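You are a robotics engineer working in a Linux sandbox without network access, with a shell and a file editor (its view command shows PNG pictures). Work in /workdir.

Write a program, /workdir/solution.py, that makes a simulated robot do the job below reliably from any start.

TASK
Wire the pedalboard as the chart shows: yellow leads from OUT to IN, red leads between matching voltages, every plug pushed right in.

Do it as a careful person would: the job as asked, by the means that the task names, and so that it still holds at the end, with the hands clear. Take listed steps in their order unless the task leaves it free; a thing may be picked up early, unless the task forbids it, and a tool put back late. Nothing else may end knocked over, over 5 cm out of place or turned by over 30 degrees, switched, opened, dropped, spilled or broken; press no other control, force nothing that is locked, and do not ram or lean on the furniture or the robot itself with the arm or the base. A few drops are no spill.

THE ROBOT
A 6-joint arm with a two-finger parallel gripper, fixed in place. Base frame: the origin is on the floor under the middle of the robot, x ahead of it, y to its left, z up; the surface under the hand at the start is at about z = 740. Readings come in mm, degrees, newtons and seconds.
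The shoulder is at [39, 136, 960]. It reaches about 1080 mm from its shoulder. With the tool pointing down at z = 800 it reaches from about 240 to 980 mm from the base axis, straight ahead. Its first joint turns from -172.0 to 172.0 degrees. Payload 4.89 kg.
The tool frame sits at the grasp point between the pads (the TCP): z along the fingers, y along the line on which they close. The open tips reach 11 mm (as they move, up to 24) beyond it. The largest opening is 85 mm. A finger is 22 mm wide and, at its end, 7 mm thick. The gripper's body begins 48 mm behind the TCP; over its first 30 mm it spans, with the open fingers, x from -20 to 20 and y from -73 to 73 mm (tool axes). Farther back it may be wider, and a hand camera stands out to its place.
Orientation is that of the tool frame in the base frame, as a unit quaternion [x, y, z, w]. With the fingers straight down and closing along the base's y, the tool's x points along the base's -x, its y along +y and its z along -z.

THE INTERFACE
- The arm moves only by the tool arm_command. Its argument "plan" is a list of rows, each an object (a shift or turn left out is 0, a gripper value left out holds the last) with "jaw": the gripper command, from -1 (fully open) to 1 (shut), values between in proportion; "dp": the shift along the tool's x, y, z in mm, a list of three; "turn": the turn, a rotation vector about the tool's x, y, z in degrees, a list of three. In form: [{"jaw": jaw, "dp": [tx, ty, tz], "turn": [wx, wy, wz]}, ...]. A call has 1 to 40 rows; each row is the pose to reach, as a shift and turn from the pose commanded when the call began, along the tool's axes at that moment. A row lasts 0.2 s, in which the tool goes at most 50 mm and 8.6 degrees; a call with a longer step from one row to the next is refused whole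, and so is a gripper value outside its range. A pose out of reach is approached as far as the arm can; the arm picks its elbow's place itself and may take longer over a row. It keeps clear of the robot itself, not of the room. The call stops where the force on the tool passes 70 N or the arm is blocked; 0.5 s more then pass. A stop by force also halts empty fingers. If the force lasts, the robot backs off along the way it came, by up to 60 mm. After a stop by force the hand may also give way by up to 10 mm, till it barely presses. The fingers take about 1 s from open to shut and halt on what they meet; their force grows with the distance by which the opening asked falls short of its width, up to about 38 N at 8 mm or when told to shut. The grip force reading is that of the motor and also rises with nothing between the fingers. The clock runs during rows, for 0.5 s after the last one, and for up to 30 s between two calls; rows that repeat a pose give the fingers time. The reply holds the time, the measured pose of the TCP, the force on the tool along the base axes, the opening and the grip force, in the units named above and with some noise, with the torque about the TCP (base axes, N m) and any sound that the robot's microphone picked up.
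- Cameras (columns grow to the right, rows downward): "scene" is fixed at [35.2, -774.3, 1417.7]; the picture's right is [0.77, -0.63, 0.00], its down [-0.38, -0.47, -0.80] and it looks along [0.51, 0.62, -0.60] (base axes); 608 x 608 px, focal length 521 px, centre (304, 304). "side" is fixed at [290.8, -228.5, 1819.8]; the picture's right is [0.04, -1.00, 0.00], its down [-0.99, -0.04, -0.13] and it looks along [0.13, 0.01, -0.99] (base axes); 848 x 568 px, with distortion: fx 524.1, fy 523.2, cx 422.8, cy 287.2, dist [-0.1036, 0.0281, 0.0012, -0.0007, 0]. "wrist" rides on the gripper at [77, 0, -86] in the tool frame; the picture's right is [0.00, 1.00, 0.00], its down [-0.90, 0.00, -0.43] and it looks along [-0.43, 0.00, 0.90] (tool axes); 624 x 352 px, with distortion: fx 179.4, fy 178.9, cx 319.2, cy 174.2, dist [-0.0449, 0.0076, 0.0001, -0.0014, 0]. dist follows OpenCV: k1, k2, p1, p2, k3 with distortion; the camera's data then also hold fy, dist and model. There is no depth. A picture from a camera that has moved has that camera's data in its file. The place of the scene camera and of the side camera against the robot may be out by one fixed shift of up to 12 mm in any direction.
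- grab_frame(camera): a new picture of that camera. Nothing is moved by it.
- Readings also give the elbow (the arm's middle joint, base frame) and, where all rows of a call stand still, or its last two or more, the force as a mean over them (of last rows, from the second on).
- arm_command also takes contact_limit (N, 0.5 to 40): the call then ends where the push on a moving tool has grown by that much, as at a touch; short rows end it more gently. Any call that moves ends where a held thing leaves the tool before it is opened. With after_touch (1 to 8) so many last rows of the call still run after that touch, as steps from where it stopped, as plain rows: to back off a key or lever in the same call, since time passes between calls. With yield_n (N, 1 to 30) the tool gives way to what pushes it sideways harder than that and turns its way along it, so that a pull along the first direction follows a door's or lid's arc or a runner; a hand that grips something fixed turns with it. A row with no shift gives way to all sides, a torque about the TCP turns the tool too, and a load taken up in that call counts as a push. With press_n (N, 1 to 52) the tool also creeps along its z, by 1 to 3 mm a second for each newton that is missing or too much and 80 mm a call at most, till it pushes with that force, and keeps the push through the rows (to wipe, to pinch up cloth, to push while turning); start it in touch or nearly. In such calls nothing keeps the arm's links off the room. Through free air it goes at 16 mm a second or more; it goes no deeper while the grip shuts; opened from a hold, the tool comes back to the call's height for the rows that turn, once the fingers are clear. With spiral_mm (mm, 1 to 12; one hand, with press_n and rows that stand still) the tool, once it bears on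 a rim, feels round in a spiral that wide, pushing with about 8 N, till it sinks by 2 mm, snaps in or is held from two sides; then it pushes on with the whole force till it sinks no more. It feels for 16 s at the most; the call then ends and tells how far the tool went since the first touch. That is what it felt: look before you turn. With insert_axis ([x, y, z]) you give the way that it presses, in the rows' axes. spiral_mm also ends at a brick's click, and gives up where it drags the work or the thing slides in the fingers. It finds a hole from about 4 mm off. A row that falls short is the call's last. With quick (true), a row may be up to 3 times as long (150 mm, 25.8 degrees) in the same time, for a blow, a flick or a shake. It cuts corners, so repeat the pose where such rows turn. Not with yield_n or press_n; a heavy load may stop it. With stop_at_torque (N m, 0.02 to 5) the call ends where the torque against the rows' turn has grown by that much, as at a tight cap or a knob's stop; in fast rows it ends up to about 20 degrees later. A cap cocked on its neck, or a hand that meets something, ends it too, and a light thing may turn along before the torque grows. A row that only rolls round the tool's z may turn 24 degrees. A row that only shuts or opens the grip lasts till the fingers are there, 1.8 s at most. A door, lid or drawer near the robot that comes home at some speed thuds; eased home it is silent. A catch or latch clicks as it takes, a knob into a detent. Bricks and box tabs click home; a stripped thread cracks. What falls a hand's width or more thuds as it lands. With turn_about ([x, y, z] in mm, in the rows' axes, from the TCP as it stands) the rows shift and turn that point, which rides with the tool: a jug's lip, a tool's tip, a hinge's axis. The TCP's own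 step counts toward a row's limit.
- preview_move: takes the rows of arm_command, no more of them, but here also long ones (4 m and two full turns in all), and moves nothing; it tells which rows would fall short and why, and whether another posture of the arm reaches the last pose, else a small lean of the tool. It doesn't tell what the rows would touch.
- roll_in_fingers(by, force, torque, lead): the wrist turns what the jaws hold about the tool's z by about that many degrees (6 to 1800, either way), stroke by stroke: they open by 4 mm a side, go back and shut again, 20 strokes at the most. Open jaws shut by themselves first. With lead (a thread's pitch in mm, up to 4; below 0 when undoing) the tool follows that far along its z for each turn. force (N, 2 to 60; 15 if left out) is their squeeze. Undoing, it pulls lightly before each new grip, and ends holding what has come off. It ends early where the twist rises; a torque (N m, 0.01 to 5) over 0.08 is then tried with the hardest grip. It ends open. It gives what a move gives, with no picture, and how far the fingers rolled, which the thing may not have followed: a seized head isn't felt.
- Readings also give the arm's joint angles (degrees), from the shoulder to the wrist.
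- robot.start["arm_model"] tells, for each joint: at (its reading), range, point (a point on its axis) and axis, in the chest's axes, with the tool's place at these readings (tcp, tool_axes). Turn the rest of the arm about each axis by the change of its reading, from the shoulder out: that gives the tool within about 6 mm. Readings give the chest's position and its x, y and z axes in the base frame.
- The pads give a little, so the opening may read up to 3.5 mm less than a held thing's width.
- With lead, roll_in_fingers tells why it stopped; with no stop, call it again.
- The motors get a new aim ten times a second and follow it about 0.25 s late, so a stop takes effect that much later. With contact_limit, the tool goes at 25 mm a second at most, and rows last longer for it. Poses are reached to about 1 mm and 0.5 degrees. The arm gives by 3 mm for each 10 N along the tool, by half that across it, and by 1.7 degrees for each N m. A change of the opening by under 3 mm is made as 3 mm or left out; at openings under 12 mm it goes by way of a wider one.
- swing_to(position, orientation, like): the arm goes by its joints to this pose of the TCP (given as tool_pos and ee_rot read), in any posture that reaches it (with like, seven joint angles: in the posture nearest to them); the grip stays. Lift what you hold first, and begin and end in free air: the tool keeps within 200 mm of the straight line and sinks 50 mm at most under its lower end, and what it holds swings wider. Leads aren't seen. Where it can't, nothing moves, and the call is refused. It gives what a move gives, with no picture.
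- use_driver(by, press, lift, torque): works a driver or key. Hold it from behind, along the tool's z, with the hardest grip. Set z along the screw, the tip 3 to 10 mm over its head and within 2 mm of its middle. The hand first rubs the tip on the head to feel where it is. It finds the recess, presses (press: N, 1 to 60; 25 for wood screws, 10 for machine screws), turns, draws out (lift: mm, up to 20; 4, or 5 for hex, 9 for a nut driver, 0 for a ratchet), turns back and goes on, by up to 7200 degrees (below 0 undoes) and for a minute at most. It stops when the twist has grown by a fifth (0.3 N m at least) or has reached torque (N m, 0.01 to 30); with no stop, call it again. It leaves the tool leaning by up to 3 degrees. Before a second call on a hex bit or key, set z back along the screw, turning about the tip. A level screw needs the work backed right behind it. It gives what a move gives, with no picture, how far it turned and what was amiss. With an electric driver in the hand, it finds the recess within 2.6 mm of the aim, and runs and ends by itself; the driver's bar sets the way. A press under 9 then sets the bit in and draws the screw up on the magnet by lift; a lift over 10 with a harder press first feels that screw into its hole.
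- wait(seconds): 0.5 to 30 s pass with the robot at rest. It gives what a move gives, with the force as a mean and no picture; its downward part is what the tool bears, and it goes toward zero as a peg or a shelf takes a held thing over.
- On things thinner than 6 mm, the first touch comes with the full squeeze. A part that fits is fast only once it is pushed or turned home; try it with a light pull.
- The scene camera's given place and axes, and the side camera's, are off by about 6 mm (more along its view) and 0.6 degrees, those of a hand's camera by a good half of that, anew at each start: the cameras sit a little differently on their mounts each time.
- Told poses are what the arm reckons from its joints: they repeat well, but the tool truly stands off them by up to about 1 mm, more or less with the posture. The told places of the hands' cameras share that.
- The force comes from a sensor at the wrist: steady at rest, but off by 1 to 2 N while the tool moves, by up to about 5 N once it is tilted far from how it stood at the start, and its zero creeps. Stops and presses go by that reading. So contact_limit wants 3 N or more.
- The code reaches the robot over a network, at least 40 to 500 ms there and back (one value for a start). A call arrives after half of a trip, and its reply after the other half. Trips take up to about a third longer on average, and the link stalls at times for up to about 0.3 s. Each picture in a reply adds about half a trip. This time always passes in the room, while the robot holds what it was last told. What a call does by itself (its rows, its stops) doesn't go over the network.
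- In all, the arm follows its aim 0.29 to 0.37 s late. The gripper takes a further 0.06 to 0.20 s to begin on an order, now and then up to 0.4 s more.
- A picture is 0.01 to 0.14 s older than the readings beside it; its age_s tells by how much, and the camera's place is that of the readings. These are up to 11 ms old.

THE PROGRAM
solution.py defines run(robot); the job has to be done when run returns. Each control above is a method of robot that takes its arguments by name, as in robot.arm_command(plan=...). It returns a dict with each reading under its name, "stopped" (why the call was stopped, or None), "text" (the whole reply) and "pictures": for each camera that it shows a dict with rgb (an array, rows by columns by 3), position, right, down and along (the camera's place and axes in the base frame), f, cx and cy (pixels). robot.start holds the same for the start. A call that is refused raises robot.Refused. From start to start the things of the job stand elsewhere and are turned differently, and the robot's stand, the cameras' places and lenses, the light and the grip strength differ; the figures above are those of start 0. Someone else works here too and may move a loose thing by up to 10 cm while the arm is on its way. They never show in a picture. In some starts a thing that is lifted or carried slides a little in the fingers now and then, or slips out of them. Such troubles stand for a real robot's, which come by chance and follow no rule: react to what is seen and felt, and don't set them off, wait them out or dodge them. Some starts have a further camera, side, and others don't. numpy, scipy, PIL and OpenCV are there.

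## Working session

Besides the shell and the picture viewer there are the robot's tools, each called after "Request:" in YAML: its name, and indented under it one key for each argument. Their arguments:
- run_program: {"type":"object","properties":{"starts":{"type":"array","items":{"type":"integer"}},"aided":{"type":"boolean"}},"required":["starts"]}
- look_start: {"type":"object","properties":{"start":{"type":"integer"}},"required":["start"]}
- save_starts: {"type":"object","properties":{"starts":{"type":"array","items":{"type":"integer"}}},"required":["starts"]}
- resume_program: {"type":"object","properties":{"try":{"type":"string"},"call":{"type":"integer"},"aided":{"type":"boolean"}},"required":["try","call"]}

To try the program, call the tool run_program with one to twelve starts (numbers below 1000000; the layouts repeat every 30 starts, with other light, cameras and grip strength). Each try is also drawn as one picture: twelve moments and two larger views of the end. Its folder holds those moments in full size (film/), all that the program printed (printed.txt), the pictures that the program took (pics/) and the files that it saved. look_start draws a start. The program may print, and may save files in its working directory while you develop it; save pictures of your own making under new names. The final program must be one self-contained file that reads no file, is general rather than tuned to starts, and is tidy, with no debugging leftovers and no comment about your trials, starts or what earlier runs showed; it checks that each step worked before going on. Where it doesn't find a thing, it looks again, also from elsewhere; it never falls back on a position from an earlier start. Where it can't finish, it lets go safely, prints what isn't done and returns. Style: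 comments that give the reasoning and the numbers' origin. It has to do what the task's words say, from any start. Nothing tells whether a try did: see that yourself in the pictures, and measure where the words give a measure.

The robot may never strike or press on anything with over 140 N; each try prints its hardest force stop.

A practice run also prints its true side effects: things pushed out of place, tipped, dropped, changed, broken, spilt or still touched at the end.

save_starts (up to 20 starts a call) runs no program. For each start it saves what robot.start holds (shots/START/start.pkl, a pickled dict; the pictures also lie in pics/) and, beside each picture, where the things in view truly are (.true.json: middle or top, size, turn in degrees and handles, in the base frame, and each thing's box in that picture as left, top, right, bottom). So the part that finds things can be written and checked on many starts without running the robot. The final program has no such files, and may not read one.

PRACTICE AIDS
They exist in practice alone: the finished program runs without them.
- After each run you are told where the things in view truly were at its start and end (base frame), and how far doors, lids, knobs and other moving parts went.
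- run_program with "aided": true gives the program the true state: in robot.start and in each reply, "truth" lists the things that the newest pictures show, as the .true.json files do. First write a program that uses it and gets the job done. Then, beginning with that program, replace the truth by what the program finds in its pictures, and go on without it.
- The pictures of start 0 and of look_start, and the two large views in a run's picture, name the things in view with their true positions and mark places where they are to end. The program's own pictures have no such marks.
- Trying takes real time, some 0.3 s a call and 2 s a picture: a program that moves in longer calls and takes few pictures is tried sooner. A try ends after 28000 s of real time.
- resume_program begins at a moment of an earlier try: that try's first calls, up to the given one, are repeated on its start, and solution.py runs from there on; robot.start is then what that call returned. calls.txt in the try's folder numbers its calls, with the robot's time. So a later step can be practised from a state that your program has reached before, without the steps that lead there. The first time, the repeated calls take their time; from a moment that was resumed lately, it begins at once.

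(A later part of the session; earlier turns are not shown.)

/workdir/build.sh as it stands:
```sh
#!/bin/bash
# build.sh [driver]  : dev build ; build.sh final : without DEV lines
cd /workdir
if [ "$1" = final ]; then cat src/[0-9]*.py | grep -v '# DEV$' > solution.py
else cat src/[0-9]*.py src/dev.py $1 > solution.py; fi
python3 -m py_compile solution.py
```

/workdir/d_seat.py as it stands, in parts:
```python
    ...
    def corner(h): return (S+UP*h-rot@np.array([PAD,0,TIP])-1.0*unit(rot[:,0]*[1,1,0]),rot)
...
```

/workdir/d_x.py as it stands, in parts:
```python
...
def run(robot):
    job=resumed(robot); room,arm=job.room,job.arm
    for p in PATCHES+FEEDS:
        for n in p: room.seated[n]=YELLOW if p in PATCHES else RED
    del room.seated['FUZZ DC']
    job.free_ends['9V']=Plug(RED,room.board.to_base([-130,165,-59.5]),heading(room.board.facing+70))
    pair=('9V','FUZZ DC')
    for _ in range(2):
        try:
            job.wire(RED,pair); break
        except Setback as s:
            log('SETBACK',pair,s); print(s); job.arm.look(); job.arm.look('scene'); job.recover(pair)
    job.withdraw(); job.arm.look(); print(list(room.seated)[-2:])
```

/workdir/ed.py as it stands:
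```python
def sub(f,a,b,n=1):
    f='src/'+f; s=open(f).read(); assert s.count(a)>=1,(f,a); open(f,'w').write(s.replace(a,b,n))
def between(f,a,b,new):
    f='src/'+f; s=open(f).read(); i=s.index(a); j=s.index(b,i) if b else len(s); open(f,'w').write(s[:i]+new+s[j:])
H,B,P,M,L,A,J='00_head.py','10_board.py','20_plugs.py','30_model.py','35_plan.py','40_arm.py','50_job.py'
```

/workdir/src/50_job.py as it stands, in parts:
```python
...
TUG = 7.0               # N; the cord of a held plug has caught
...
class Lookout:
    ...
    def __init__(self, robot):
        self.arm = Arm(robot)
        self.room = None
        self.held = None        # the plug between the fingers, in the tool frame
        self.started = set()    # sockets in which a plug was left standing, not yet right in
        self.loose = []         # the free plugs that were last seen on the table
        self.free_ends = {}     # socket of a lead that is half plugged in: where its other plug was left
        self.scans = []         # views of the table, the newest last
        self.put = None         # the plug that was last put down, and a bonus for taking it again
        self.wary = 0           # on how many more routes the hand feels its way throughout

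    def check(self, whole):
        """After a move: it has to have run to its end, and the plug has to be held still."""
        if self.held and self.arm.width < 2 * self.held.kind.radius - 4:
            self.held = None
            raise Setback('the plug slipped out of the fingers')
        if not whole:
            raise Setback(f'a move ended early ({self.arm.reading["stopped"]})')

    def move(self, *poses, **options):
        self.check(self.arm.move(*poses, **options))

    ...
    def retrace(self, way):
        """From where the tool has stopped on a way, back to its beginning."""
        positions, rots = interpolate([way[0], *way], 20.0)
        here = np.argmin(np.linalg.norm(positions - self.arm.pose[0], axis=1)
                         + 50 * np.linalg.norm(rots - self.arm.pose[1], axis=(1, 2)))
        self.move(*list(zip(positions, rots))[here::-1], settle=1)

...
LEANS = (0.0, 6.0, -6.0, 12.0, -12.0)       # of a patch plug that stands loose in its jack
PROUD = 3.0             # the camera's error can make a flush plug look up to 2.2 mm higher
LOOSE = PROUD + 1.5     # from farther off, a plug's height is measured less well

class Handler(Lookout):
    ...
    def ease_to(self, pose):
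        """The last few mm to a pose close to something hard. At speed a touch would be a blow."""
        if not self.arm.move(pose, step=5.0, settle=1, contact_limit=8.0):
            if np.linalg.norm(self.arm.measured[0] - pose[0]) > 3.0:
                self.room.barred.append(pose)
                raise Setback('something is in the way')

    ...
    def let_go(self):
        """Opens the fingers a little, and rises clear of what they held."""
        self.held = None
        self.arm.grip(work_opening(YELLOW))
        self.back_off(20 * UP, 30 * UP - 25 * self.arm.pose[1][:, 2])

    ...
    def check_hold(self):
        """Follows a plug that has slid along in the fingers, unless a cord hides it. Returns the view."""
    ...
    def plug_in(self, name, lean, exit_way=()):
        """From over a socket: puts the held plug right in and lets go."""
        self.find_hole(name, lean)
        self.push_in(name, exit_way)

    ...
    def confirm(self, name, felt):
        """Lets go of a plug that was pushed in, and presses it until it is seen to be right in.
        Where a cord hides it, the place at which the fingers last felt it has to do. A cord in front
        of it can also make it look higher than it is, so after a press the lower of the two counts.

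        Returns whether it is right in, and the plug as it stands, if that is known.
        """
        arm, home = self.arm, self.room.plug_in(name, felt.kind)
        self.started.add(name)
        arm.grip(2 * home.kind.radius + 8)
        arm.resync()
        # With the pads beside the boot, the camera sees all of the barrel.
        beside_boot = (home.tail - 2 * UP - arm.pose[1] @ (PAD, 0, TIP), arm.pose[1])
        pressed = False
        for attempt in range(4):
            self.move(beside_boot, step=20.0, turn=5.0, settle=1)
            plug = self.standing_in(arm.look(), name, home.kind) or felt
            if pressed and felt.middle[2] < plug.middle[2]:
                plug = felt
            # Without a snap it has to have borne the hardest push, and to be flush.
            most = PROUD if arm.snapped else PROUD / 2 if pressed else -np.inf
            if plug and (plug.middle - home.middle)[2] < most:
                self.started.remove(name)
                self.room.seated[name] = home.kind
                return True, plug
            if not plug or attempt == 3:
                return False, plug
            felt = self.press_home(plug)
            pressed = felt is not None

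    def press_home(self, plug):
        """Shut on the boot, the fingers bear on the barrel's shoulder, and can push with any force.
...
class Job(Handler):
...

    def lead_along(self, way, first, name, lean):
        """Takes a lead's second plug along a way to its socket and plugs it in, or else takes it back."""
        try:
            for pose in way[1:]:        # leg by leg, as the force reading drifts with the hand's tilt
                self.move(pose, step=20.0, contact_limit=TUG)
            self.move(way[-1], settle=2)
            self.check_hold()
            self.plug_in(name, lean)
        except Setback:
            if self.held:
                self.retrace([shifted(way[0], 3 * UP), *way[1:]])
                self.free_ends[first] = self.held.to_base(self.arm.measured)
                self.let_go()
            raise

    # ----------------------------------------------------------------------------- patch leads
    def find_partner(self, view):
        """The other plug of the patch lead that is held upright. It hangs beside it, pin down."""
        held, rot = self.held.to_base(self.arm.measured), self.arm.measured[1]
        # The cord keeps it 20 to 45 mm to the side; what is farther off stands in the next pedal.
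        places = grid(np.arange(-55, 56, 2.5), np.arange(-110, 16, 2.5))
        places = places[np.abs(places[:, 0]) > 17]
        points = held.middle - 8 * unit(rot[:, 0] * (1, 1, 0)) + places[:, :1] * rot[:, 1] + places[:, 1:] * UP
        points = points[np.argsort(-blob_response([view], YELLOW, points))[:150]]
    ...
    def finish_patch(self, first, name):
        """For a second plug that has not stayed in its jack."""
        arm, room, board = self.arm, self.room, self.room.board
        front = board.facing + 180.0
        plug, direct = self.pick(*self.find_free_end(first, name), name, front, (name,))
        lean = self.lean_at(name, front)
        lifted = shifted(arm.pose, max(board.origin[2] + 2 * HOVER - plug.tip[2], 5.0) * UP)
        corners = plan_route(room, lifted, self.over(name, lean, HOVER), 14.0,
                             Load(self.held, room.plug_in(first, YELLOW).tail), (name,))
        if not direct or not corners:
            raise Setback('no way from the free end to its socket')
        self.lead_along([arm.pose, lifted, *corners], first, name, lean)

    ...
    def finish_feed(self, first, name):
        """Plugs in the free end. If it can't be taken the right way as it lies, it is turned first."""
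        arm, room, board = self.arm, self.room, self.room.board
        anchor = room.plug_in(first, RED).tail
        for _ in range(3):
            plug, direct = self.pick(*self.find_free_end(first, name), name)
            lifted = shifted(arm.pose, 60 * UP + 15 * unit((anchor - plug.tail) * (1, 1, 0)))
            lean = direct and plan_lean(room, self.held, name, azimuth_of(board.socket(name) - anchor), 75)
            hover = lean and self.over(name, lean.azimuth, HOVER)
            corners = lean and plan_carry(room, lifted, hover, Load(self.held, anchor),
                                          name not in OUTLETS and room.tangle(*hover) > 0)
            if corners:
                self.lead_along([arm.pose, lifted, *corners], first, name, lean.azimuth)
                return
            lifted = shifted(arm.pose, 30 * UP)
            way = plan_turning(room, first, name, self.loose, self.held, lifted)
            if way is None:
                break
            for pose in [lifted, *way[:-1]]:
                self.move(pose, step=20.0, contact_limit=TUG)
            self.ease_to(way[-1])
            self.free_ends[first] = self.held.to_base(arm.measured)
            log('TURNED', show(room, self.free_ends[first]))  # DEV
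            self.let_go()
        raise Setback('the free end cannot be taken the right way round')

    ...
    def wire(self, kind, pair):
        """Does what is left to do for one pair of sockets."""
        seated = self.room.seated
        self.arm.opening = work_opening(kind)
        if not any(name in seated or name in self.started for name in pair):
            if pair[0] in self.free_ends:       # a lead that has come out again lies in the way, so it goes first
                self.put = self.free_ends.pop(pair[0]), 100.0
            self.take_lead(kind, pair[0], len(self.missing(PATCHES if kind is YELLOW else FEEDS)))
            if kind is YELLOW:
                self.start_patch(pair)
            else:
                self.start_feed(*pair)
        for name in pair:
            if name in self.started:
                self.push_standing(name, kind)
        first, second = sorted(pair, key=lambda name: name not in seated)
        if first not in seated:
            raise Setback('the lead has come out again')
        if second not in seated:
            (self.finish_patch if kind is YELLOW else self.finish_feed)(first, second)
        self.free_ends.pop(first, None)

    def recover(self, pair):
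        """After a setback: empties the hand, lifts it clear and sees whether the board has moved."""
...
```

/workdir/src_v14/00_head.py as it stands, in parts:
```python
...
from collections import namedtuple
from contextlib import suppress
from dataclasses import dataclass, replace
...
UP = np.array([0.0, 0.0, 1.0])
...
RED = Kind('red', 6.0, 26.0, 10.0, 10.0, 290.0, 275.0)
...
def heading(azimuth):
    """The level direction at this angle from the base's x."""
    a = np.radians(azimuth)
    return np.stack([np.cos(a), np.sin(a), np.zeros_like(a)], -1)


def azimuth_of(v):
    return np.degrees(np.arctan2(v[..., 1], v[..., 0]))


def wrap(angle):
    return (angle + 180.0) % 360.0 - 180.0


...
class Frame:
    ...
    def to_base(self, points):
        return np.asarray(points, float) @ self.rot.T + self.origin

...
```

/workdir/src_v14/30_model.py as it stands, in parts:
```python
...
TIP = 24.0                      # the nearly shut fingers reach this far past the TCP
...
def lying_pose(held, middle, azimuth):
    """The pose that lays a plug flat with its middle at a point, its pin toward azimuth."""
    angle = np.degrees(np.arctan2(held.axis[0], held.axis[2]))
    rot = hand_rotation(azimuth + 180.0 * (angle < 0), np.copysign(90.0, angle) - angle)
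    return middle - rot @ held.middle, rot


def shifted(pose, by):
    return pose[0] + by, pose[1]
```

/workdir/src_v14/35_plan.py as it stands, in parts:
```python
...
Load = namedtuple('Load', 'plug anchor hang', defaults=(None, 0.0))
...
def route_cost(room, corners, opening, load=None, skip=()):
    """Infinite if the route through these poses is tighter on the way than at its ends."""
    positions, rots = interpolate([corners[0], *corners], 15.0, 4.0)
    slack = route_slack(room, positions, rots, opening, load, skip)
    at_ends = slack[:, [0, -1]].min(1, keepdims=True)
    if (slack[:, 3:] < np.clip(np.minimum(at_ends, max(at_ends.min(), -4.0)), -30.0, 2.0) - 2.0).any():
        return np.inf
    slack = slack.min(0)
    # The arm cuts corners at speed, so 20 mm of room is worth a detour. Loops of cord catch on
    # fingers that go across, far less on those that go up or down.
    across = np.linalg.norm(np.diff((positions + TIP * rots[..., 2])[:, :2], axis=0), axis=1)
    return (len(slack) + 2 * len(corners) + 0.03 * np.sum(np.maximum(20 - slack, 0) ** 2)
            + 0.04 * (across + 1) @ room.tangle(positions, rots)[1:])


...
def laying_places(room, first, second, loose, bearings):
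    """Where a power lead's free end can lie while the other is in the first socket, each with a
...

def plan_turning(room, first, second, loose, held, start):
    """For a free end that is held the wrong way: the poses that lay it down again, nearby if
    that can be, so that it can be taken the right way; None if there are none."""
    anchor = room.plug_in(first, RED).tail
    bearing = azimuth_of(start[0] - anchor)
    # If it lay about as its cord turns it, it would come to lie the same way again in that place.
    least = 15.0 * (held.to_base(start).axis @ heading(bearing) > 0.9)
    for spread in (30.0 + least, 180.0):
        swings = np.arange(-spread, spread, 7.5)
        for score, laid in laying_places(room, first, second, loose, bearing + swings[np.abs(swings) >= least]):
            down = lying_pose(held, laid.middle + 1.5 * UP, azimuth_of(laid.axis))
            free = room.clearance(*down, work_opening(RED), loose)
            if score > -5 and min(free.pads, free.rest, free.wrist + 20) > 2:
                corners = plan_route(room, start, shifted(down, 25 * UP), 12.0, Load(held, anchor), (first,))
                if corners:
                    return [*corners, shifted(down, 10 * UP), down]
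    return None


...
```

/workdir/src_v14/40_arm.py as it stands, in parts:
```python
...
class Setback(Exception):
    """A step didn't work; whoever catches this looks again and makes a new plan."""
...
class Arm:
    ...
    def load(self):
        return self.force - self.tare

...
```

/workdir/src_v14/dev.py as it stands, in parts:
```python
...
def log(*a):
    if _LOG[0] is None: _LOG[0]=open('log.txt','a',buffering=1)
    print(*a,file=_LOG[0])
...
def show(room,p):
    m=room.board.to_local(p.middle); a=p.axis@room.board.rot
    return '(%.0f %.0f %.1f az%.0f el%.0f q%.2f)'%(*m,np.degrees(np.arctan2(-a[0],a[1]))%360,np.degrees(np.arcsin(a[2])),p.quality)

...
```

```bash
cd /workdir && cat > t50.py <<'EOF'
import glob,re,sys,numpy as np
H={'Y':[], 'R':[]}
for d in sorted(sum([glob.glob('runs/%s_start*'%r) for r in sys.argv[1].split(',')],[])):
    L=open(d+'/log.txt').read().split('\n'); cur=[]; press=False; out=[]
    for i,l in enumerate(L):
        if l.startswith('INSPECT'): break
        if l.startswith('PROBE'): cur=[]; press=False
        if l.startswith('PRESS'): press=True; cur=[]
        m=re.match(r'PUSH (\S+) \[\s*\S+\s+\S+\s+(\S+?)\s*\] (\w+)',l)
        if m: cur.append((float(m[1]),float(m[2]),m[3]=='True'))
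        m=re.match(r'STANDING (\d+V|\w+ DC|\w+ IN|\w+ OUT) 0 (\S+)',l)
        if m and cur and any(c[2] for c in cur):
            k='R' if m[1][-1] in 'VC' else 'Y'
            H[k].append((-float(m[2]),press,cur[-1][1])); out.append('%s%s%.1f'%(k,'p' if press else '',-float(m[2]))); cur=[]
    if '-v' in sys.argv: print(d[5:8],d.split('start')[1],' '.join(out))
for k in H:
    h=np.array(H[k])
    for p in (0,1):
        x=h[h[:,1]==p]
        print(k,'press' if p else 'grip',len(x),'pct',np.percentile(x[:,0],[1,10,50,90,97,100]).round(1),'>1.5:',(x[:,0]>1.5).mean().round(2),'>1.9:',(x[:,0]>1.9).mean().round(2),'last force',np.percentile(x[:,2],[0,50,100]).round())
EOF
python3 t50.py 042,045,049 -v | tail -28; grep -l "813" runs/*/printed.txt | head; ls runs/049_start1310 | grep -v "^k"
```

```text
045 1290 Yp0.9 Yp0.1 Y-0.4 Y0.1 Yp0.6 Yp-0.1 R0.4 R0.4 R-0.1 Rp0.1 Rp0.6 R0.4 R0.1 R0.1
045 1294 Y-0.4 Yp-0.4 Y-0.1 Yp0.1 Yp1.1 Yp-0.1 R-0.1 Rp0.4 R-0.1 Rp0.4 R0.4 R0.1 R-0.1 Rp0.1
045 1295 Yp1.1 Yp0.6 Yp0.9 Yp0.6 Yp0.6 Yp0.6 Rp0.9 R0.9 R-0.4 Rp0.9 R0.1 R0.1
045 1296 Y0.1 Y0.1 Y0.1 Yp1.6 Yp0.4 Yp0.1 R-0.6 R-0.9 R0.1 R0.1 Rp-0.1 R-0.4 R-0.9 R0.1
045 1297 Y1.1 Yp0.4 Yp0.6 Yp0.6 Y0.9 Yp0.9 Rp-0.4 R0.4 R0.1 R0.4 Rp0.1 R0.1 Rp0.1 R0.1
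045 1298 Y1.1 Yp1.1 Y1.1 Yp1.9 Yp1.1 Yp1.1 Rp1.1 R1.1 R0.4 R0.4 Rp1.9 R0.1 R0.1 R0.4
045 1299 Yp0.4 Yp0.4 Y0.4 Yp0.4 Yp1.4 Yp0.4 R0.6 Rp0.6 Rp1.6 Rp1.4 R0.4 Rp0.4 R0.6 R0.9
045 1300 Y0.6 Yp2.1 Yp0.6 Yp0.4 Yp0.6 Yp0.4 R-0.4 R0.4 R-0.1 Rp0.6 Rp1.1 R-0.1 R0.1 R0.6
045 1301 Yp0.9 Yp0.6 Yp0.6 Yp1.1 Yp1.9 Yp0.9 R1.1 Rp0.9 Rp1.4 R0.9 R1.1 R0.4 Rp-0.4 R1.1
045 1305 Y0.1 Yp0.6 Yp0.6 Yp0.4 Yp0.1 Yp0.1 R0.1 Rp1.4 Rp0.6 R-0.1 R0.4 Rp0.4 R-0.1 Rp0.9
045 1308 Y0.6 Y0.4 Yp1.9 Yp0.4 Yp0.6 Yp0.6 R0.6 R0.6 R0.1 Rp1.1 Rp1.1 Rp-0.1 R0.4 R0.9
045 1309 Y0.9 Y1.6 Y0.6 Yp0.6 Yp0.4 Rp0.4 Rp1.1 R0.1 Rp1.1 R0.6 Rp0.4 Rp-0.4 Rp0.6
049 1310 Yp0.4 Yp0.4 Y0.1 Yp0.4 Y0.4 Yp1.4 R0.1 Rp0.9 Rp-0.4 Rp0.9 R0.1 R0.1 R-0.1 R-0.1
049 1312 Yp1.6 Yp0.1 Yp1.4 Yp0.1 Y0.6 Y0.4 R0.4 Rp0.4 R0.4 R-0.1 R-0.4 Rp0.4 Rp0.6 Rp0.4
049 1313 Yp0.9 Yp0.4 Y0.6 Y-0.1 Y0.6 Y0.6 Rp-0.1 Rp0.6 R-0.4 Rp0.9 Rp1.6 R0.1 Rp-0.6 R0.6
049 1314 Yp0.9 Yp0.9 Yp0.6 Yp0.6 Y0.9 Y0.4 R0.6 Rp0.1 R0.9 R0.4 Rp0.1 Rp0.4 Rp0.1 Rp-0.1
049 1316 Yp0.1 Yp-0.1 Y0.6 Yp0.6 Yp0.9 Yp-0.1 R0.6 R-0.1 R0.1 R0.1 Rp0.9 R0.1 R-0.6 R-0.1
049 1317 Yp1.9 Yp0.9 Y0.4 Yp0.1 Y0.4 Yp0.4 Rp0.6 R0.9 R0.9 R0.9 Rp1.6 R0.1 R-0.1 R0.4
049 1319 Y0.1 Yp1.1 Yp0.4 Yp0.6 Yp0.6 Yp0.6 R0.6 R0.4 Rp0.9 Rp0.1 Rp1.4 Rp-0.4 Rp0.6 Rp0.6
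049 1321 Yp0.6 Yp0.1 Yp0.1 Yp0.4 Y0.1 Yp0.9 R0.1 Rp0.1 Rp0.1 Rp0.4 Rp0.4 Rp-0.4 R0.1 R-0.1
049 1325 Yp0.6 Yp0.1 Yp0.6 Yp0.9 Y-0.1 Yp0.1 R-0.1 Rp0.6 R0.4 Rp0.4 Rp0.4 Rp-0.1 R-0.1 R0.1
049 1333 Y0.4 Yp0.9 Y0.1 Yp0.6 Y0.4 Yp0.1 Rp0.9 Rp1.1 Rp1.4 Rp0.4 Rp1.1 Rp0.4 R0.4 R0.1
049 1337 Yp1.4 Yp0.6 Yp1.1 Yp0.4 Yp0.9 Yp0.4 Rp0.6 Rp0.9 Rp1.6 Rp0.9 R0.6 R0.4 Rp-0.1 Rp0.9
049 1339 Y-0.1 Yp0.4 Yp-0.1 Yp-0.1 Yp0.1 Yp0.6 Rp-0.1 R-0.1 R0.1 R-0.1 Rp0.6 Rp-0.6 Rp-0.6 Rp0.4
Y grip 59 pct [-0.4 -0.1  0.4  0.9  1.1  1.6] >1.5: 0.02 >1.9: 0.0 last force [15. 18. 20.]
Y press 156 pct [-0.4 -0.1  0.4  1.4  1.9  2.1] >1.5: 0.07 >1.9: 0.01 last force [15. 18. 22.]
R grip 153 pct [-0.7 -0.4  0.1  0.6  1.1  1.4] >1.5: 0.0 >1.9: 0.0 last force [15. 18. 22.]
R press 128 pct [-0.6 -0.4  0.4  1.4  1.6  2.4] >1.5: 0.05 >1.9: 0.02 last force [15. 18. 46.]
runs/051_start1353/printed.txt
calls.txt
film
film.png
log.txt
pics
printed.txt
solution.py
```

```bash
cd /workdir && grep -n "def lead_along" -B2 -A16 src/50_job.py && grep -n "def finish_feed" -A28 src/50_job.py && python3 - <<'EOF'
from ed import *
sub(H,"from contextlib import suppress","from contextlib import contextmanager, suppress")
sub(L,"12.0, Load(held, anchor), (first,))","12.0, Load(held, anchor))")
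sub(L,"""    across = np.linalg.norm(np.diff((positions + TIP * rots[..., 2])[:, :2], axis=0), axis=1)
    return (len(slack) + 2 * len(corners) + 0.03 * np.sum(np.maximum(20 - slack, 0) ** 2)
""","""    across = np.linalg.norm(np.diff((positions + TIP * rots[..., 2])[:, :2], axis=0), axis=1)
    barred = any(np.linalg.norm(corner[0] - pose[0]) < 20 for corner in corners[1:-1] for pose in room.barred)
    return (len(slack) + 2 * len(corners) + 0.03 * np.sum(np.maximum(20 - slack, 0) ** 2) + 300 * barred
""")
between(J,"    def lead_along(self","    # ----------------------------------------------------------------------------- patch leads",'''    def leave_free_end(self, first):
        self.free_ends[first] = self.held.to_base(self.arm.measured)
        self.let_go()

    @contextmanager
    def leading(self, way, first):
        """Takes the free end of the lead in the first socket along a way. If that fails, or what is
        done with it there, it is laid back where it was: dropped, it could fall out of reach."""
        try:
            for pose in way[1:]:        # leg by leg, as the force reading drifts with the hand's tilt
                whole = self.arm.move(pose, step=20.0, contact_limit=TUG)
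                if not whole:
                    self.room.barred.append(pose)
                self.check(whole)
            yield
        except Setback:
            if self.held:
                self.retrace([shifted(way[0], 3 * UP), *way[1:]])
                self.leave_free_end(first)
            raise

    def plug_in_free_end(self, way, first, name, lean):
        with self.leading(way, first):
            self.move(way[-1], settle=2)
            self.check_hold()
            self.plug_in(name, lean)

''')
sub(J,"self.lead_along([arm.pose, lifted, *corners], first, name, lean)","self.plug_in_free_end([arm.pose, lifted, *corners], first, name, lean)")
sub(J,"self.lead_along([arm.pose, lifted, *corners], first, name, lean.azimuth)","self.plug_in_free_end([arm.pose, lifted, *corners], first, name, lean.azimuth)")
between(J,"            for pose in [lifted, *way[:-1]]:\n","        raise Setback('the free end cannot be taken the right way round')",'''            with self.leading([arm.pose, lifted, *way[:-1]], first), suppress(Setback):
                self.ease_to(way[-1])       # a plug that has turned in the fingers touches early
            self.leave_free_end(first)
            log('TURNED', show(room, self.free_ends[first]))  # DEV
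''')
# flush after the snap
sub(J,"""PROUD = 3.0             # the camera's error can make a flush plug look up to 2.2 mm higher
""","""FLUSH = 1.5             # a plug that looks no higher than this is at its stop
PROUD = 3.0             # the camera's error can make one that is at its stop look up to 2.2 mm higher
""")
sub(J,"""        pressed = False
        for attempt in range(4):""","""        latched = pressed = False
        for attempt in range(4):""")
sub(J,"""            # Without a snap it has to have borne the hardest push, and to be flush.
            most = PROUD if arm.snapped else PROUD / 2 if pressed else -np.inf
""","""            # The snap comes up to 2 mm short of the stop, so a plug that doesn't look flush then is
            # pressed once more. Without a snap it has to have borne the hardest push, and to be flush.
            most = PROUD if latched else FLUSH if arm.snapped or pressed else -np.inf
""")
sub(J,"""            felt = self.press_home(plug)
            pressed = felt is not None
""","""            latched |= arm.snapped
            felt = self.press_home(plug)
            pressed = felt is not None and not arm.snapped
""")
sub(J,"so after a press the lower of the two counts.","so after the hardest push the lower one counts.")
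EOF
./build.sh d_x.py && grep -n "def confirm" -A33 src/50_job.py
```

```text
665-        raise Setback(f'no {kind.colour} plug can be taken the right way round')
666-
667:    def lead_along(self, way, first, name, lean):
668-        """Takes a lead's second plug along a way to its socket and plugs it in, or else takes it back."""
669-        try:
670-            for pose in way[1:]:        # leg by leg, as the force reading drifts with the hand's tilt
671-                self.move(pose, step=20.0, contact_limit=TUG)
672-            self.move(way[-1], settle=2)
673-            self.check_hold()
674-            self.plug_in(name, lean)
675-        except Setback:
676-            if self.held:
677-                self.retrace([shifted(way[0], 3 * UP), *way[1:]])
678-                self.free_ends[first] = self.held.to_base(self.arm.measured)
679-                self.let_go()
680-            raise
681-
682-    # ----------------------------------------------------------------------------- patch leads
683-    def find_partner(self, view):
793:    def finish_feed(self, first, name):
794-        """Plugs in the free end. If it can't be taken the right way as it lies, it is turned first."""
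795-        arm, room, board = self.arm, self.room, self.room.board
796-        anchor = room.plug_in(first, RED).tail
797-        for _ in range(3):
798-            plug, direct = self.pick(*self.find_free_end(first, name), name)
799-            lifted = shifted(arm.pose, 60 * UP + 15 * unit((anchor - plug.tail) * (1, 1, 0)))
800-            lean = direct and plan_lean(room, self.held, name, azimuth_of(board.socket(name) - anchor), 75)
801-            hover = lean and self.over(name, lean.azimuth, HOVER)
802-            corners = lean and plan_carry(room, lifted, hover, Load(self.held, anchor),
803-                                          name not in OUTLETS and room.tangle(*hover) > 0)
804-            if corners:
805-                self.lead_along([arm.pose, lifted, *corners], first, name, lean.azimuth)
806-                return
807-            lifted = shifted(arm.pose, 30 * UP)
808-            way = plan_turning(room, first, name, self.loose, self.held, lifted)
809-            if way is None:
810-                break
811-            for pose in [lifted, *way[:-1]]:
812-                self.move(pose, step=20.0, contact_limit=TUG)
813-            self.ease_to(way[-1])
814-            self.free_ends[first] = self.held.to_base(arm.measured)
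815-            log('TURNED', show(room, self.free_ends[first]))  # DEV
816-            self.let_go()
817-        raise Setback('the free end cannot be taken the right way round')
818-
819-    # ----------------------------------------------------------------------------- the whole
820-    def missing(self, pairs=PATCHES + FEEDS):
821-        return [pair for pair in pairs if not all(name in self.room.seated for name in pair)]
590:    def confirm(self, name, felt):
591-        """Lets go of a plug that was pushed in, and presses it until it is seen to be right in.
592-        Where a cord hides it, the place at which the fingers last felt it has to do. A cord in front
593-        of it can also make it look higher than it is, so after the hardest push the lower one counts.
594-
595-        Returns whether it is right in, and the plug as it stands, if that is known.
596-        """
597-        arm, home = self.arm, self.room.plug_in(name, felt.kind)
598-        self.started.add(name)
599-        arm.grip(2 * home.kind.radius + 8)
600-        arm.resync()
601-        # With the pads beside the boot, the camera sees all of the barrel.
602-        beside_boot = (home.tail - 2 * UP - arm.pose[1] @ (PAD, 0, TIP), arm.pose[1])
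603-        latched = pressed = False
604-        for attempt in range(4):
605-            self.move(beside_boot, step=20.0, turn=5.0, settle=1)
606-            plug = self.standing_in(arm.look(), name, home.kind) or felt
607-            if pressed and felt.middle[2] < plug.middle[2]:
608-                plug = felt
609-            # The snap comes up to 2 mm short of the stop, so a plug that doesn't look flush then is
610-            # pressed once more. Without a snap it has to have borne the hardest push, and to be flush.
611-            most = PROUD if latched else FLUSH if arm.snapped or pressed else -np.inf
612-            if plug and (plug.middle - home.middle)[2] < most:
613-                self.started.remove(name)
614-                self.room.seated[name] = home.kind
615-                return True, plug
616-            if not plug or attempt == 3:
617-                return False, plug
618-            latched |= arm.snapped
619-            felt = self.press_home(plug)
620-            pressed = felt is not None and not arm.snapped
621-
622-    def press_home(self, plug):
623-        """Shut on the boot, the fingers bear on the barrel's shoulder, and can push with any force.
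```

```bash
cd /workdir && python3 - <<'EOF'
from ed import *
between(J,"FLUSH = 1.5 ","LOOSE =","""FLUSH = 1.5             # from close by, the camera measures a plug's height to about 1 mm
PROUD = FLUSH + 1.5     # a latch already holds a little short of the stop
""")
EOF
sed -i 's/for _ in range(2):/for _ in range(4):/' d_x.py; ./build.sh d_x.py
```

```text
(no output)
```

Request:
resume_program:
  try: "050_start1362"
  call: 424

```text
start 1362: the program ran to its end; ended at 985 s after 63 calls; force stops 0; side effects: none; picture: runs/053_start1362/film.png
truly, at the start (base frame, mm): yellow patch lead middle [537.0, -463.0, 744.0]; yellow patch plug middle [507.0, -386.0, 747.0], turned 26.0 degrees; yellow patch plug middle [549.0, -381.0, 747.0], turned 169.0 degrees; yellow patch lead middle [661.0, -593.0, 744.0]; yellow patch plug middle [618.0, -522.0, 747.0], turned 36.0 degrees; yellow patch plug middle [659.0, -510.0, 747.0], turned 179.0 degrees; yellow patch lead middle [763.0, -575.0, 744.0]; yellow patch plug middle [772.0, -492.0, 747.0], turned -1.0 degrees; yellow patch plug middle [811.0, -508.0, 747.0], turned 142.0 degrees; red power lead middle [508.0, 100.0, 742.0]; red power plug middle [500.0, 4.0, 746.0], turned 20.0 degrees; red power plug middle [541.0, 10.0, 746.0], turned 168.0 degrees; red power lead middle [605.0, 161.0, 745.0]; red power plug middle [555.0, 82.0, 746.0], turned 163.0 degrees; red power plug middle [596.0, 63.0, 746.0], turned 165.0 degrees; red power lead middle [632.0, 156.0, 743.0]
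truly, at the end (base frame, mm): yellow patch lead middle [713.0, -100.0, 891.0]; yellow patch plug middle [705.0, -123.0, 811.0], turned 12.0 degrees; yellow patch plug middle [705.0, -78.0, 811.0], turned 4.0 degrees; yellow patch lead middle [707.0, -310.0, 891.0]; yellow patch plug middle [702.0, -334.0, 811.0], turned 2.0 degrees; yellow patch plug middle [702.0, -289.0, 811.0], turned 1.0 degrees; yellow patch lead middle [707.0, -205.0, 891.0]; yellow patch plug middle [703.0, -229.0, 811.0], turned 15.0 degrees; yellow patch plug middle [704.0, -183.0, 811.0], turned 8.0 degrees; red power lead middle [735.0, -293.0, 853.0]; red power plug middle [701.0, -364.0, 819.0], turned 43.0 degrees; red power plug middle [779.0, -297.0, 820.0], turned -104.0 degrees; red power lead middle [763.0, -134.0, 868.0]; red power plug middle [780.0, -237.0, 819.0], turned -131.0 degrees; red power plug middle [705.0, -48.0, 819.0], turned -173.0 degrees; red power lead middle [741.0, -122.0, 887.0]
['9V', 'FUZZ DC']
```

```bash
cd /workdir; grep -v "^   t\|^   k\|RESYNC" runs/053_start1362/log.txt | cut -c1-160 | head -40; cp d_x.py d_x1362.py; cat >> d_x.py <<'EOF'
_pr=plan_route
def plan_route(room,start,goal,opening,load=None,skip=(),via=()):
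    if load is not None and load.anchor is not None: skip=('9V',)
    return _pr(room,start,goal,opening,load,skip,via)
EOF
./build.sh d_x.py
```

```text
SCAN red -130 165 ['(-128 209 -59.5 az58 el0 q1.03)']
FIT 2 (-127 209 -60.7 az61 el2 q0.92)
FIT 3 (-128 209 -60.5 az60 el2 q0.94)
GRASP 6.4 [238.  18.  -0.] 108.0 False 
TURNED (309 -20 -57.9 az246 el0 q1.00)
SCAN red 309 -20 ['(268 -1 -59.5 az261 el0 q1.04)', '(216 11 -59.5 az271 el0 q0.52)']
FIT 2 (269 -1 -56.3 az263 el-21 q1.05)
FIT 3 (269 -2 -56.2 az263 el-21 q1.05)
GRASP 10.6 [262.  21.  -0.] 48.0 True 
HOLD -0.375 
PROBE 0 0 0.0 [ 0.3 -0.5 -0.1] [-1.8  3.  14.9]
HOLD 0.125 
PROBE -2.5 0 1.5 [ 1.6  1.2 -3.4] [-0.7  1.3  7.2]
PUSH 2.0 [-1.5  3.  14.7] False
PUSH 2.8 [-0.6  1.8 17.6] False
HOLD 0.375 
STANDING FUZZ DC 0 -3.625 -0.9 0.75 
PRESS 7.5 0.0
PUSH 0.0 [-0.9  1.2  8. ] False
PUSH 0.2 [-0.8  1.6 15.4] False
PUSH 4.0 [-0.4  1.4 16. ] True
FELT 2.4
STANDING FUZZ DC 0 0.375 -0.6 0.57 
```

Request:
resume_program:
  try: "050_start1362"
  call: 424

```text
start 1362: the program ran to its end; ended at 1214 s after 206 calls; force stops 0; side effects: none; picture: runs/054_start1362/film.png
truly, at the start (base frame, mm): yellow patch lead middle [537.0, -463.0, 744.0]; yellow patch plug middle [507.0, -386.0, 747.0], turned 26.0 degrees; yellow patch plug middle [549.0, -381.0, 747.0], turned 169.0 degrees; yellow patch lead middle [661.0, -593.0, 744.0]; yellow patch plug middle [618.0, -522.0, 747.0], turned 36.0 degrees; yellow patch plug middle [659.0, -510.0, 747.0], turned 179.0 degrees; yellow patch lead middle [763.0, -575.0, 744.0]; yellow patch plug middle [772.0, -492.0, 747.0], turned -1.0 degrees; yellow patch plug middle [811.0, -508.0, 747.0], turned 142.0 degrees; red power lead middle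 [508.0, 100.0, 742.0]; red power plug middle [500.0, 4.0, 746.0], turned 20.0 degrees; red power plug middle [541.0, 10.0, 746.0], turned 168.0 degrees; red power lead middle [605.0, 161.0, 745.0]; red power plug middle [555.0, 82.0, 746.0], turned 163.0 degrees; red power plug middle [596.0, 63.0, 746.0], turned 165.0 degrees; red power lead middle [632.0, 156.0, 743.0]
truly, at the end (base frame, mm): yellow patch lead middle [713.0, -100.0, 891.0]; yellow patch plug middle [705.0, -123.0, 811.0], turned 12.0 degrees; yellow patch plug middle [705.0, -78.0, 811.0], turned 4.0 degrees; yellow patch lead middle [707.0, -310.0, 891.0]; yellow patch plug middle [702.0, -334.0, 811.0], turned 2.0 degrees; yellow patch plug middle [702.0, -289.0, 811.0], turned 1.0 degrees; yellow patch lead middle [707.0, -205.0, 891.0]; yellow patch plug middle [703.0, -229.0, 811.0], turned 15.0 degrees; yellow patch plug middle [704.0, -183.0, 811.0], turned 8.0 degrees; red power lead middle [827.0, -227.0, 780.0]; red power plug middle [877.0, -99.0, 746.0], turned 121.0 degrees; red power plug middle [779.0, -297.0, 820.0], turned -103.0 degrees; red power lead middle [762.0, -135.0, 868.0]; red power plug middle [780.0, -237.0, 819.0], turned -131.0 degrees; red power plug middle [705.0, -48.0, 819.0], turned -173.0 degrees; red power lead middle [741.0, -123.0, 887.0]
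a move ended early (stopped in row 14: the force on the tool changed by as much as was asked; the commanded pose now lies on the row's line, as far along as the tool got)
the free end cannot be taken the right way round
the free end cannot be taken the right way round
the free end cannot be taken the right way round
['12V', '9V']
```

```bash
cd /workdir; grep -v "^   t\|^   k\|RESYNC" runs/054_start1362/log.txt | cut -c1-160 | head -70
```

```text
SCAN red -130 165 ['(-127 209 -59.5 az58 el0 q1.04)']
FIT 2 (-127 209 -60.6 az61 el2 q0.91)
FIT 3 (-128 209 -60.4 az60 el1 q0.95)
GRASP 5.5 [239.  18.  -0.] 108.0 False 
SETBACK ('9V', 'FUZZ DC') a move ended early (stopped in row 14: the force on the tool changed by as much as was asked; the commanded pose now lies on the row's
BOARD AT [0.3 0.3 0. ] -0.01 3 [ 2.4 -8.3  0. ]
SCAN red -128 208 ['(-75 164 -59.5 az28 el0 q1.03)']
FIT 2 (-76 165 -59.8 az27 el0 q1.03)
FIT 3 (-76 165 -59.8 az27 el-1 q1.04)
GRASP 9.9 [206.  18.  -0.] 108.0 False 
TURNED (-120 193 -58.5 az61 el-0 q1.00)
SCAN red -120 193 ['(-105 182 -59.5 az29 el0 q1.03)']
FIT 2 (-105 182 -59.9 az34 el-5 q0.93)
FIT 3 (-105 182 -60.0 az30 el-2 q1.02)
GRASP 4.0 [29. 18.  0.] 72.0 False 
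TURNED (-123 189 -57.8 az62 el-0 q1.00)
SCAN red -123 189 ['(-107 178 -59.5 az31 el0 q1.03)']
FIT 2 (-107 178 -59.9 az32 el-0 q1.03)
FIT 3 (-107 178 -59.9 az32 el-1 q1.04)
GRASP 2.0 [31. 18.  0.] 72.0 False 
TURNED (-125 184 -58.0 az64 el0 q1.00)
SETBACK ('9V', 'FUZZ DC') the free end cannot be taken the right way round
BOARD AT [0.1 0.5 0. ] -0.0 4 [ 2.6 -5.8  0. ]
SCAN red -125 184 ['(-109 174 -59.5 az33 el0 q1.03)']
FIT 2 (-108 174 -59.9 az34 el-1 q1.02)
FIT 3 (-108 174 -59.9 az33 el-1 q1.03)
GRASP 2.1 [213.  18.  -0.] 108.0 False 
TURNED (-125 184 -57.8 az63 el-0 q1.00)
SCAN red -125 184 ['(-108 173 -59.5 az33 el0 q1.03)']
FIT 2 (-108 174 -59.8 az33 el-2 q1.04)
FIT 3 (-109 174 -60.0 az32 el-0 q1.03)
GRASP 8.0 [211.  18.  -0.] 108.0 False 
TURNED (-124 184 -58.2 az63 el0 q1.00)
SCAN red -124 184 ['(-111 175 -59.5 az33 el0 q1.04)']
FIT 2 (-111 175 -60.5 az32 el1 q1.04)
FIT 3 (-111 175 -60.6 az32 el1 q1.04)
GRASP 8.8 [212.  18.  -0.] 108.0 False 
TURNED (-124 185 -58.3 az63 el-0 q1.00)
SETBACK ('9V', 'FUZZ DC') the free end cannot be taken the right way round
BOARD AT [ 0.1 -0.1  0. ] 0.03 3 [ 2.6 -7.9  0. ]
SCAN red -124 185 ['(-108 174 -59.5 az34 el0 q1.03)']
FIT 2 (-108 175 -60.2 az33 el-2 q1.04)
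FIT 3 (-109 175 -60.4 az33 el-2 q1.04)
GRASP 7.8 [211.   0.  -0.] 90.0 False 
TURNED (-126 181 -58.0 az64 el-0 q1.00)
SCAN red -126 181 ['(-112 172 -59.5 az34 el0 q1.04)']
FIT 2 (-112 173 -60.2 az33 el-1 q1.04)
FIT 3 (-112 173 -60.4 az33 el-1 q1.04)
GRASP 10.5 [212.  18.  -0.] 108.0 False 
TURNED (-125 182 -58.5 az64 el-0 q1.00)
SCAN red -125 182 ['(-109 172 -59.5 az34 el0 q1.04)']
FIT 2 (-110 173 -60.0 az33 el-1 q1.04)
FIT 3 (-110 172 -60.2 az33 el-1 q1.04)
GRASP 9.1 [212.  18.  -0.] 108.0 False 
TURNED (-125 183 -57.8 az64 el-0 q1.00)
SETBACK ('9V', 'FUZZ DC') the free end cannot be taken the right way round
BOARD AT [ 0.4 -0.1  0. ] 0.02 3 [ 2.2 -9.2  0. ]
```

```bash
cd /workdir && python3 - <<'EOF'
from ed import *
between(L,"def plan_turning(","            down = lying_pose(held, laid.middle + 1.5 * UP, azimuth_of(laid.axis))\n            free = room.clearance",'''def plan_turning(room, first, second, loose, held, start, tried):
    """For a free end that is held the wrong way: the poses that lay it down again, nearby if
    that can be, so that it can be taken the right way; None if there are none.

    Where it has been laid before (tried), or lay about as its cord turns it, it would come to lie
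    the same way again.
    """
    anchor, now = room.plug_in(first, RED).tail, held.to_base(start)
    bearing = azimuth_of(now.middle - anchor)
    spoilt = [azimuth_of(plug.middle - anchor) for plug in tried]
    if now.axis @ heading(bearing) > 0.9:
        spoilt.append(bearing)
    for spread in (45.0, 180.0):
        bearings = [angle for angle in bearing + np.arange(-spread, spread, 7.5)
                    if all(abs(wrap(angle - other)) > 14 for other in spoilt)]
        for score, laid in laying_places(room, first, second, loose, bearings):
''')
sub(J,"self.loose, self.held, lifted)\n","self.loose, self.held, lifted, self.turned)\n")
sub(J,"""            self.leave_free_end(first)
            log('TURNED'""","""            self.leave_free_end(first)
            self.turned.append(self.free_ends[first])
            log('TURNED'""")
sub(J,"""        self.scans = []  ""","""        self.turned = []        # where the present lead's free end has been laid to turn it
        self.scans = []  """)
sub(J,"""        self.free_ends.pop(first, None)
""","""        self.free_ends.pop(first, None)
        self.turned.clear()
""")
EOF
./build.sh d_x.py; grep -n "def plan_turning" -A28 src/35_plan.py
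```

```text
320:def plan_turning(room, first, second, loose, held, start, tried):
321-    """For a free end that is held the wrong way: the poses that lay it down again, nearby if
322-    that can be, so that it can be taken the right way; None if there are none.
323-
324-    Where it has been laid before (tried), or lay about as its cord turns it, it would come to lie
325-    the same way again.
326-    """
327-    anchor, now = room.plug_in(first, RED).tail, held.to_base(start)
328-    bearing = azimuth_of(now.middle - anchor)
329-    spoilt = [azimuth_of(plug.middle - anchor) for plug in tried]
330-    if now.axis @ heading(bearing) > 0.9:
331-        spoilt.append(bearing)
332-    for spread in (45.0, 180.0):
333-        bearings = [angle for angle in bearing + np.arange(-spread, spread, 7.5)
334-                    if all(abs(wrap(angle - other)) > 14 for other in spoilt)]
335-        for score, laid in laying_places(room, first, second, loose, bearings):
336-            down = lying_pose(held, laid.middle + 1.5 * UP, azimuth_of(laid.axis))
337-            free = room.clearance(*down, work_opening(RED), loose)
338-            if score > -5 and min(free.pads, free.rest, free.wrist + 20) > 2:
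339-                corners = plan_route(room, start, shifted(down, 25 * UP), 12.0, Load(held, anchor))
340-                if corners:
341-                    return [*corners, shifted(down, 10 * UP), down]
342-    return None
343-
344-
345-def plan_drag(room, held, laid, hover):
346-    """Poses that lower a hanging plug to the table beyond laid, tip it over and drag it there."""
347-    touch = laid.tip + 25 * laid.axis
348-    tipped, end = touch + (RED.hang - 40) * UP - 15 * laid.axis, hover[0] + 12 * UP
```

Request:
resume_program:
  try: "050_start1362"
  call: 424

```text
start 1362: the program ran to its end; ended at 1075 s after 102 calls; force stops 0; side effects: none; picture: runs/055_start1362/film.png
truly, at the start (base frame, mm): yellow patch lead middle [537.0, -463.0, 744.0]; yellow patch plug middle [507.0, -386.0, 747.0], turned 26.0 degrees; yellow patch plug middle [549.0, -381.0, 747.0], turned 169.0 degrees; yellow patch lead middle [661.0, -593.0, 744.0]; yellow patch plug middle [618.0, -522.0, 747.0], turned 36.0 degrees; yellow patch plug middle [659.0, -510.0, 747.0], turned 179.0 degrees; yellow patch lead middle [763.0, -575.0, 744.0]; yellow patch plug middle [772.0, -492.0, 747.0], turned -1.0 degrees; yellow patch plug middle [811.0, -508.0, 747.0], turned 142.0 degrees; red power lead middle [508.0, 100.0, 742.0]; red power plug middle [500.0, 4.0, 746.0], turned 20.0 degrees; red power plug middle [541.0, 10.0, 746.0], turned 168.0 degrees; red power lead middle [605.0, 161.0, 745.0]; red power plug middle [555.0, 82.0, 746.0], turned 163.0 degrees; red power plug middle [596.0, 63.0, 746.0], turned 165.0 degrees; red power lead middle [632.0, 156.0, 743.0]
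truly, at the end (base frame, mm): yellow patch lead middle [713.0, -100.0, 891.0]; yellow patch plug middle [705.0, -123.0, 811.0], turned 12.0 degrees; yellow patch plug middle [705.0, -78.0, 811.0], turned 4.0 degrees; yellow patch lead middle [707.0, -310.0, 891.0]; yellow patch plug middle [702.0, -334.0, 811.0], turned 2.0 degrees; yellow patch plug middle [702.0, -289.0, 811.0], turned 1.0 degrees; yellow patch lead middle [707.0, -205.0, 891.0]; yellow patch plug middle [703.0, -229.0, 811.0], turned 15.0 degrees; yellow patch plug middle [704.0, -183.0, 811.0], turned 8.0 degrees; red power lead middle [705.0, -293.0, 850.0]; red power plug middle [702.0, -364.0, 820.0], turned -38.0 degrees; red power plug middle [779.0, -297.0, 820.0], turned -103.0 degrees; red power lead middle [763.0, -134.0, 868.0]; red power plug middle [780.0, -237.0, 819.0], turned -131.0 degrees; red power plug middle [705.0, -48.0, 819.0], turned -173.0 degrees; red power lead middle [741.0, -122.0, 887.0]
a move ended early (stopped in row 14: the force on the tool changed by as much as was asked; the commanded pose now lies on the row's line, as far along as the tool got)
['9V', 'FUZZ DC']
```

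```bash
cd /workdir; grep -v "^   t\|^   k\|RESYNC" runs/055_start1362/log.txt | cut -c1-130 | head -50
```

```text
SCAN red -130 165 ['(-127 209 -59.5 az59 el0 q1.03)']
FIT 2 (-127 209 -60.7 az61 el2 q0.92)
FIT 3 (-128 209 -60.4 az60 el2 q0.94)
GRASP 5.9 [239.  18.  -0.] 108.0 False 
SETBACK ('9V', 'FUZZ DC') a move ended early (stopped in row 14: the force on the tool changed by as much as was asked; the comman
BOARD AT [ 0.3 -0.1  0. ] 0.0 3 [ 2.3 -9.2  0. ]
SCAN red -128 208 ['(-74 164 -59.5 az31 el0 q1.03)']
FIT 2 (-75 165 -59.7 az30 el-3 q1.04)
FIT 3 (-74 164 -59.3 az30 el-3 q1.01)
GRASP 5.7 [28.  0.  0.] 90.0 False 
TURNED (-121 189 -57.7 az62 el-0 q1.00)
SCAN red -121 189 ['(-106 178 -59.5 az33 el0 q1.04)']
FIT 2 (-106 178 -59.7 az35 el-1 q1.03)
FIT 3 (-106 178 -59.8 az33 el-2 q1.04)
GRASP 2.3 [34. 18.  0.] 72.0 False 
TURNED (316 -3 -58.2 az250 el0 q1.00)
SCAN red 316 -3 ['(303 1 -59.5 az234 el0 q0.98)']
FIT 2 (302 2 -61.0 az234 el1 q1.00)
FIT 3 (303 1 -60.8 az234 el0 q1.02)
GRASP 2.4 [234.  32.  -0.] 58.0 True 
HOLD 0.125 
PROBE 0 0 2.3 [ 0.2  0.  -3.2] [-0.3  1.4  6.9]
PUSH 2.0 [-1.2  2.  13.6] False
PUSH 2.7 [-0.6  1.7 17.5] False
HOLD 0.125 
STANDING FUZZ DC 0 -3.875 -1.0 0.74 
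PRESS 7.5 0.0
PUSH 0.0 [0.1 1.9 8.1] False
PUSH 0.0 [ 0.2  1.5 15.3] False
PUSH 3.4 [-0.4  1.2 18.4] True
FELT 1.9
STANDING FUZZ DC 0 -1.375 -0.9 0.66 
```

```bash
cd /workdir && cp -r src src_v15 && ./build.sh d_none.py
```

```text
(no output)
```

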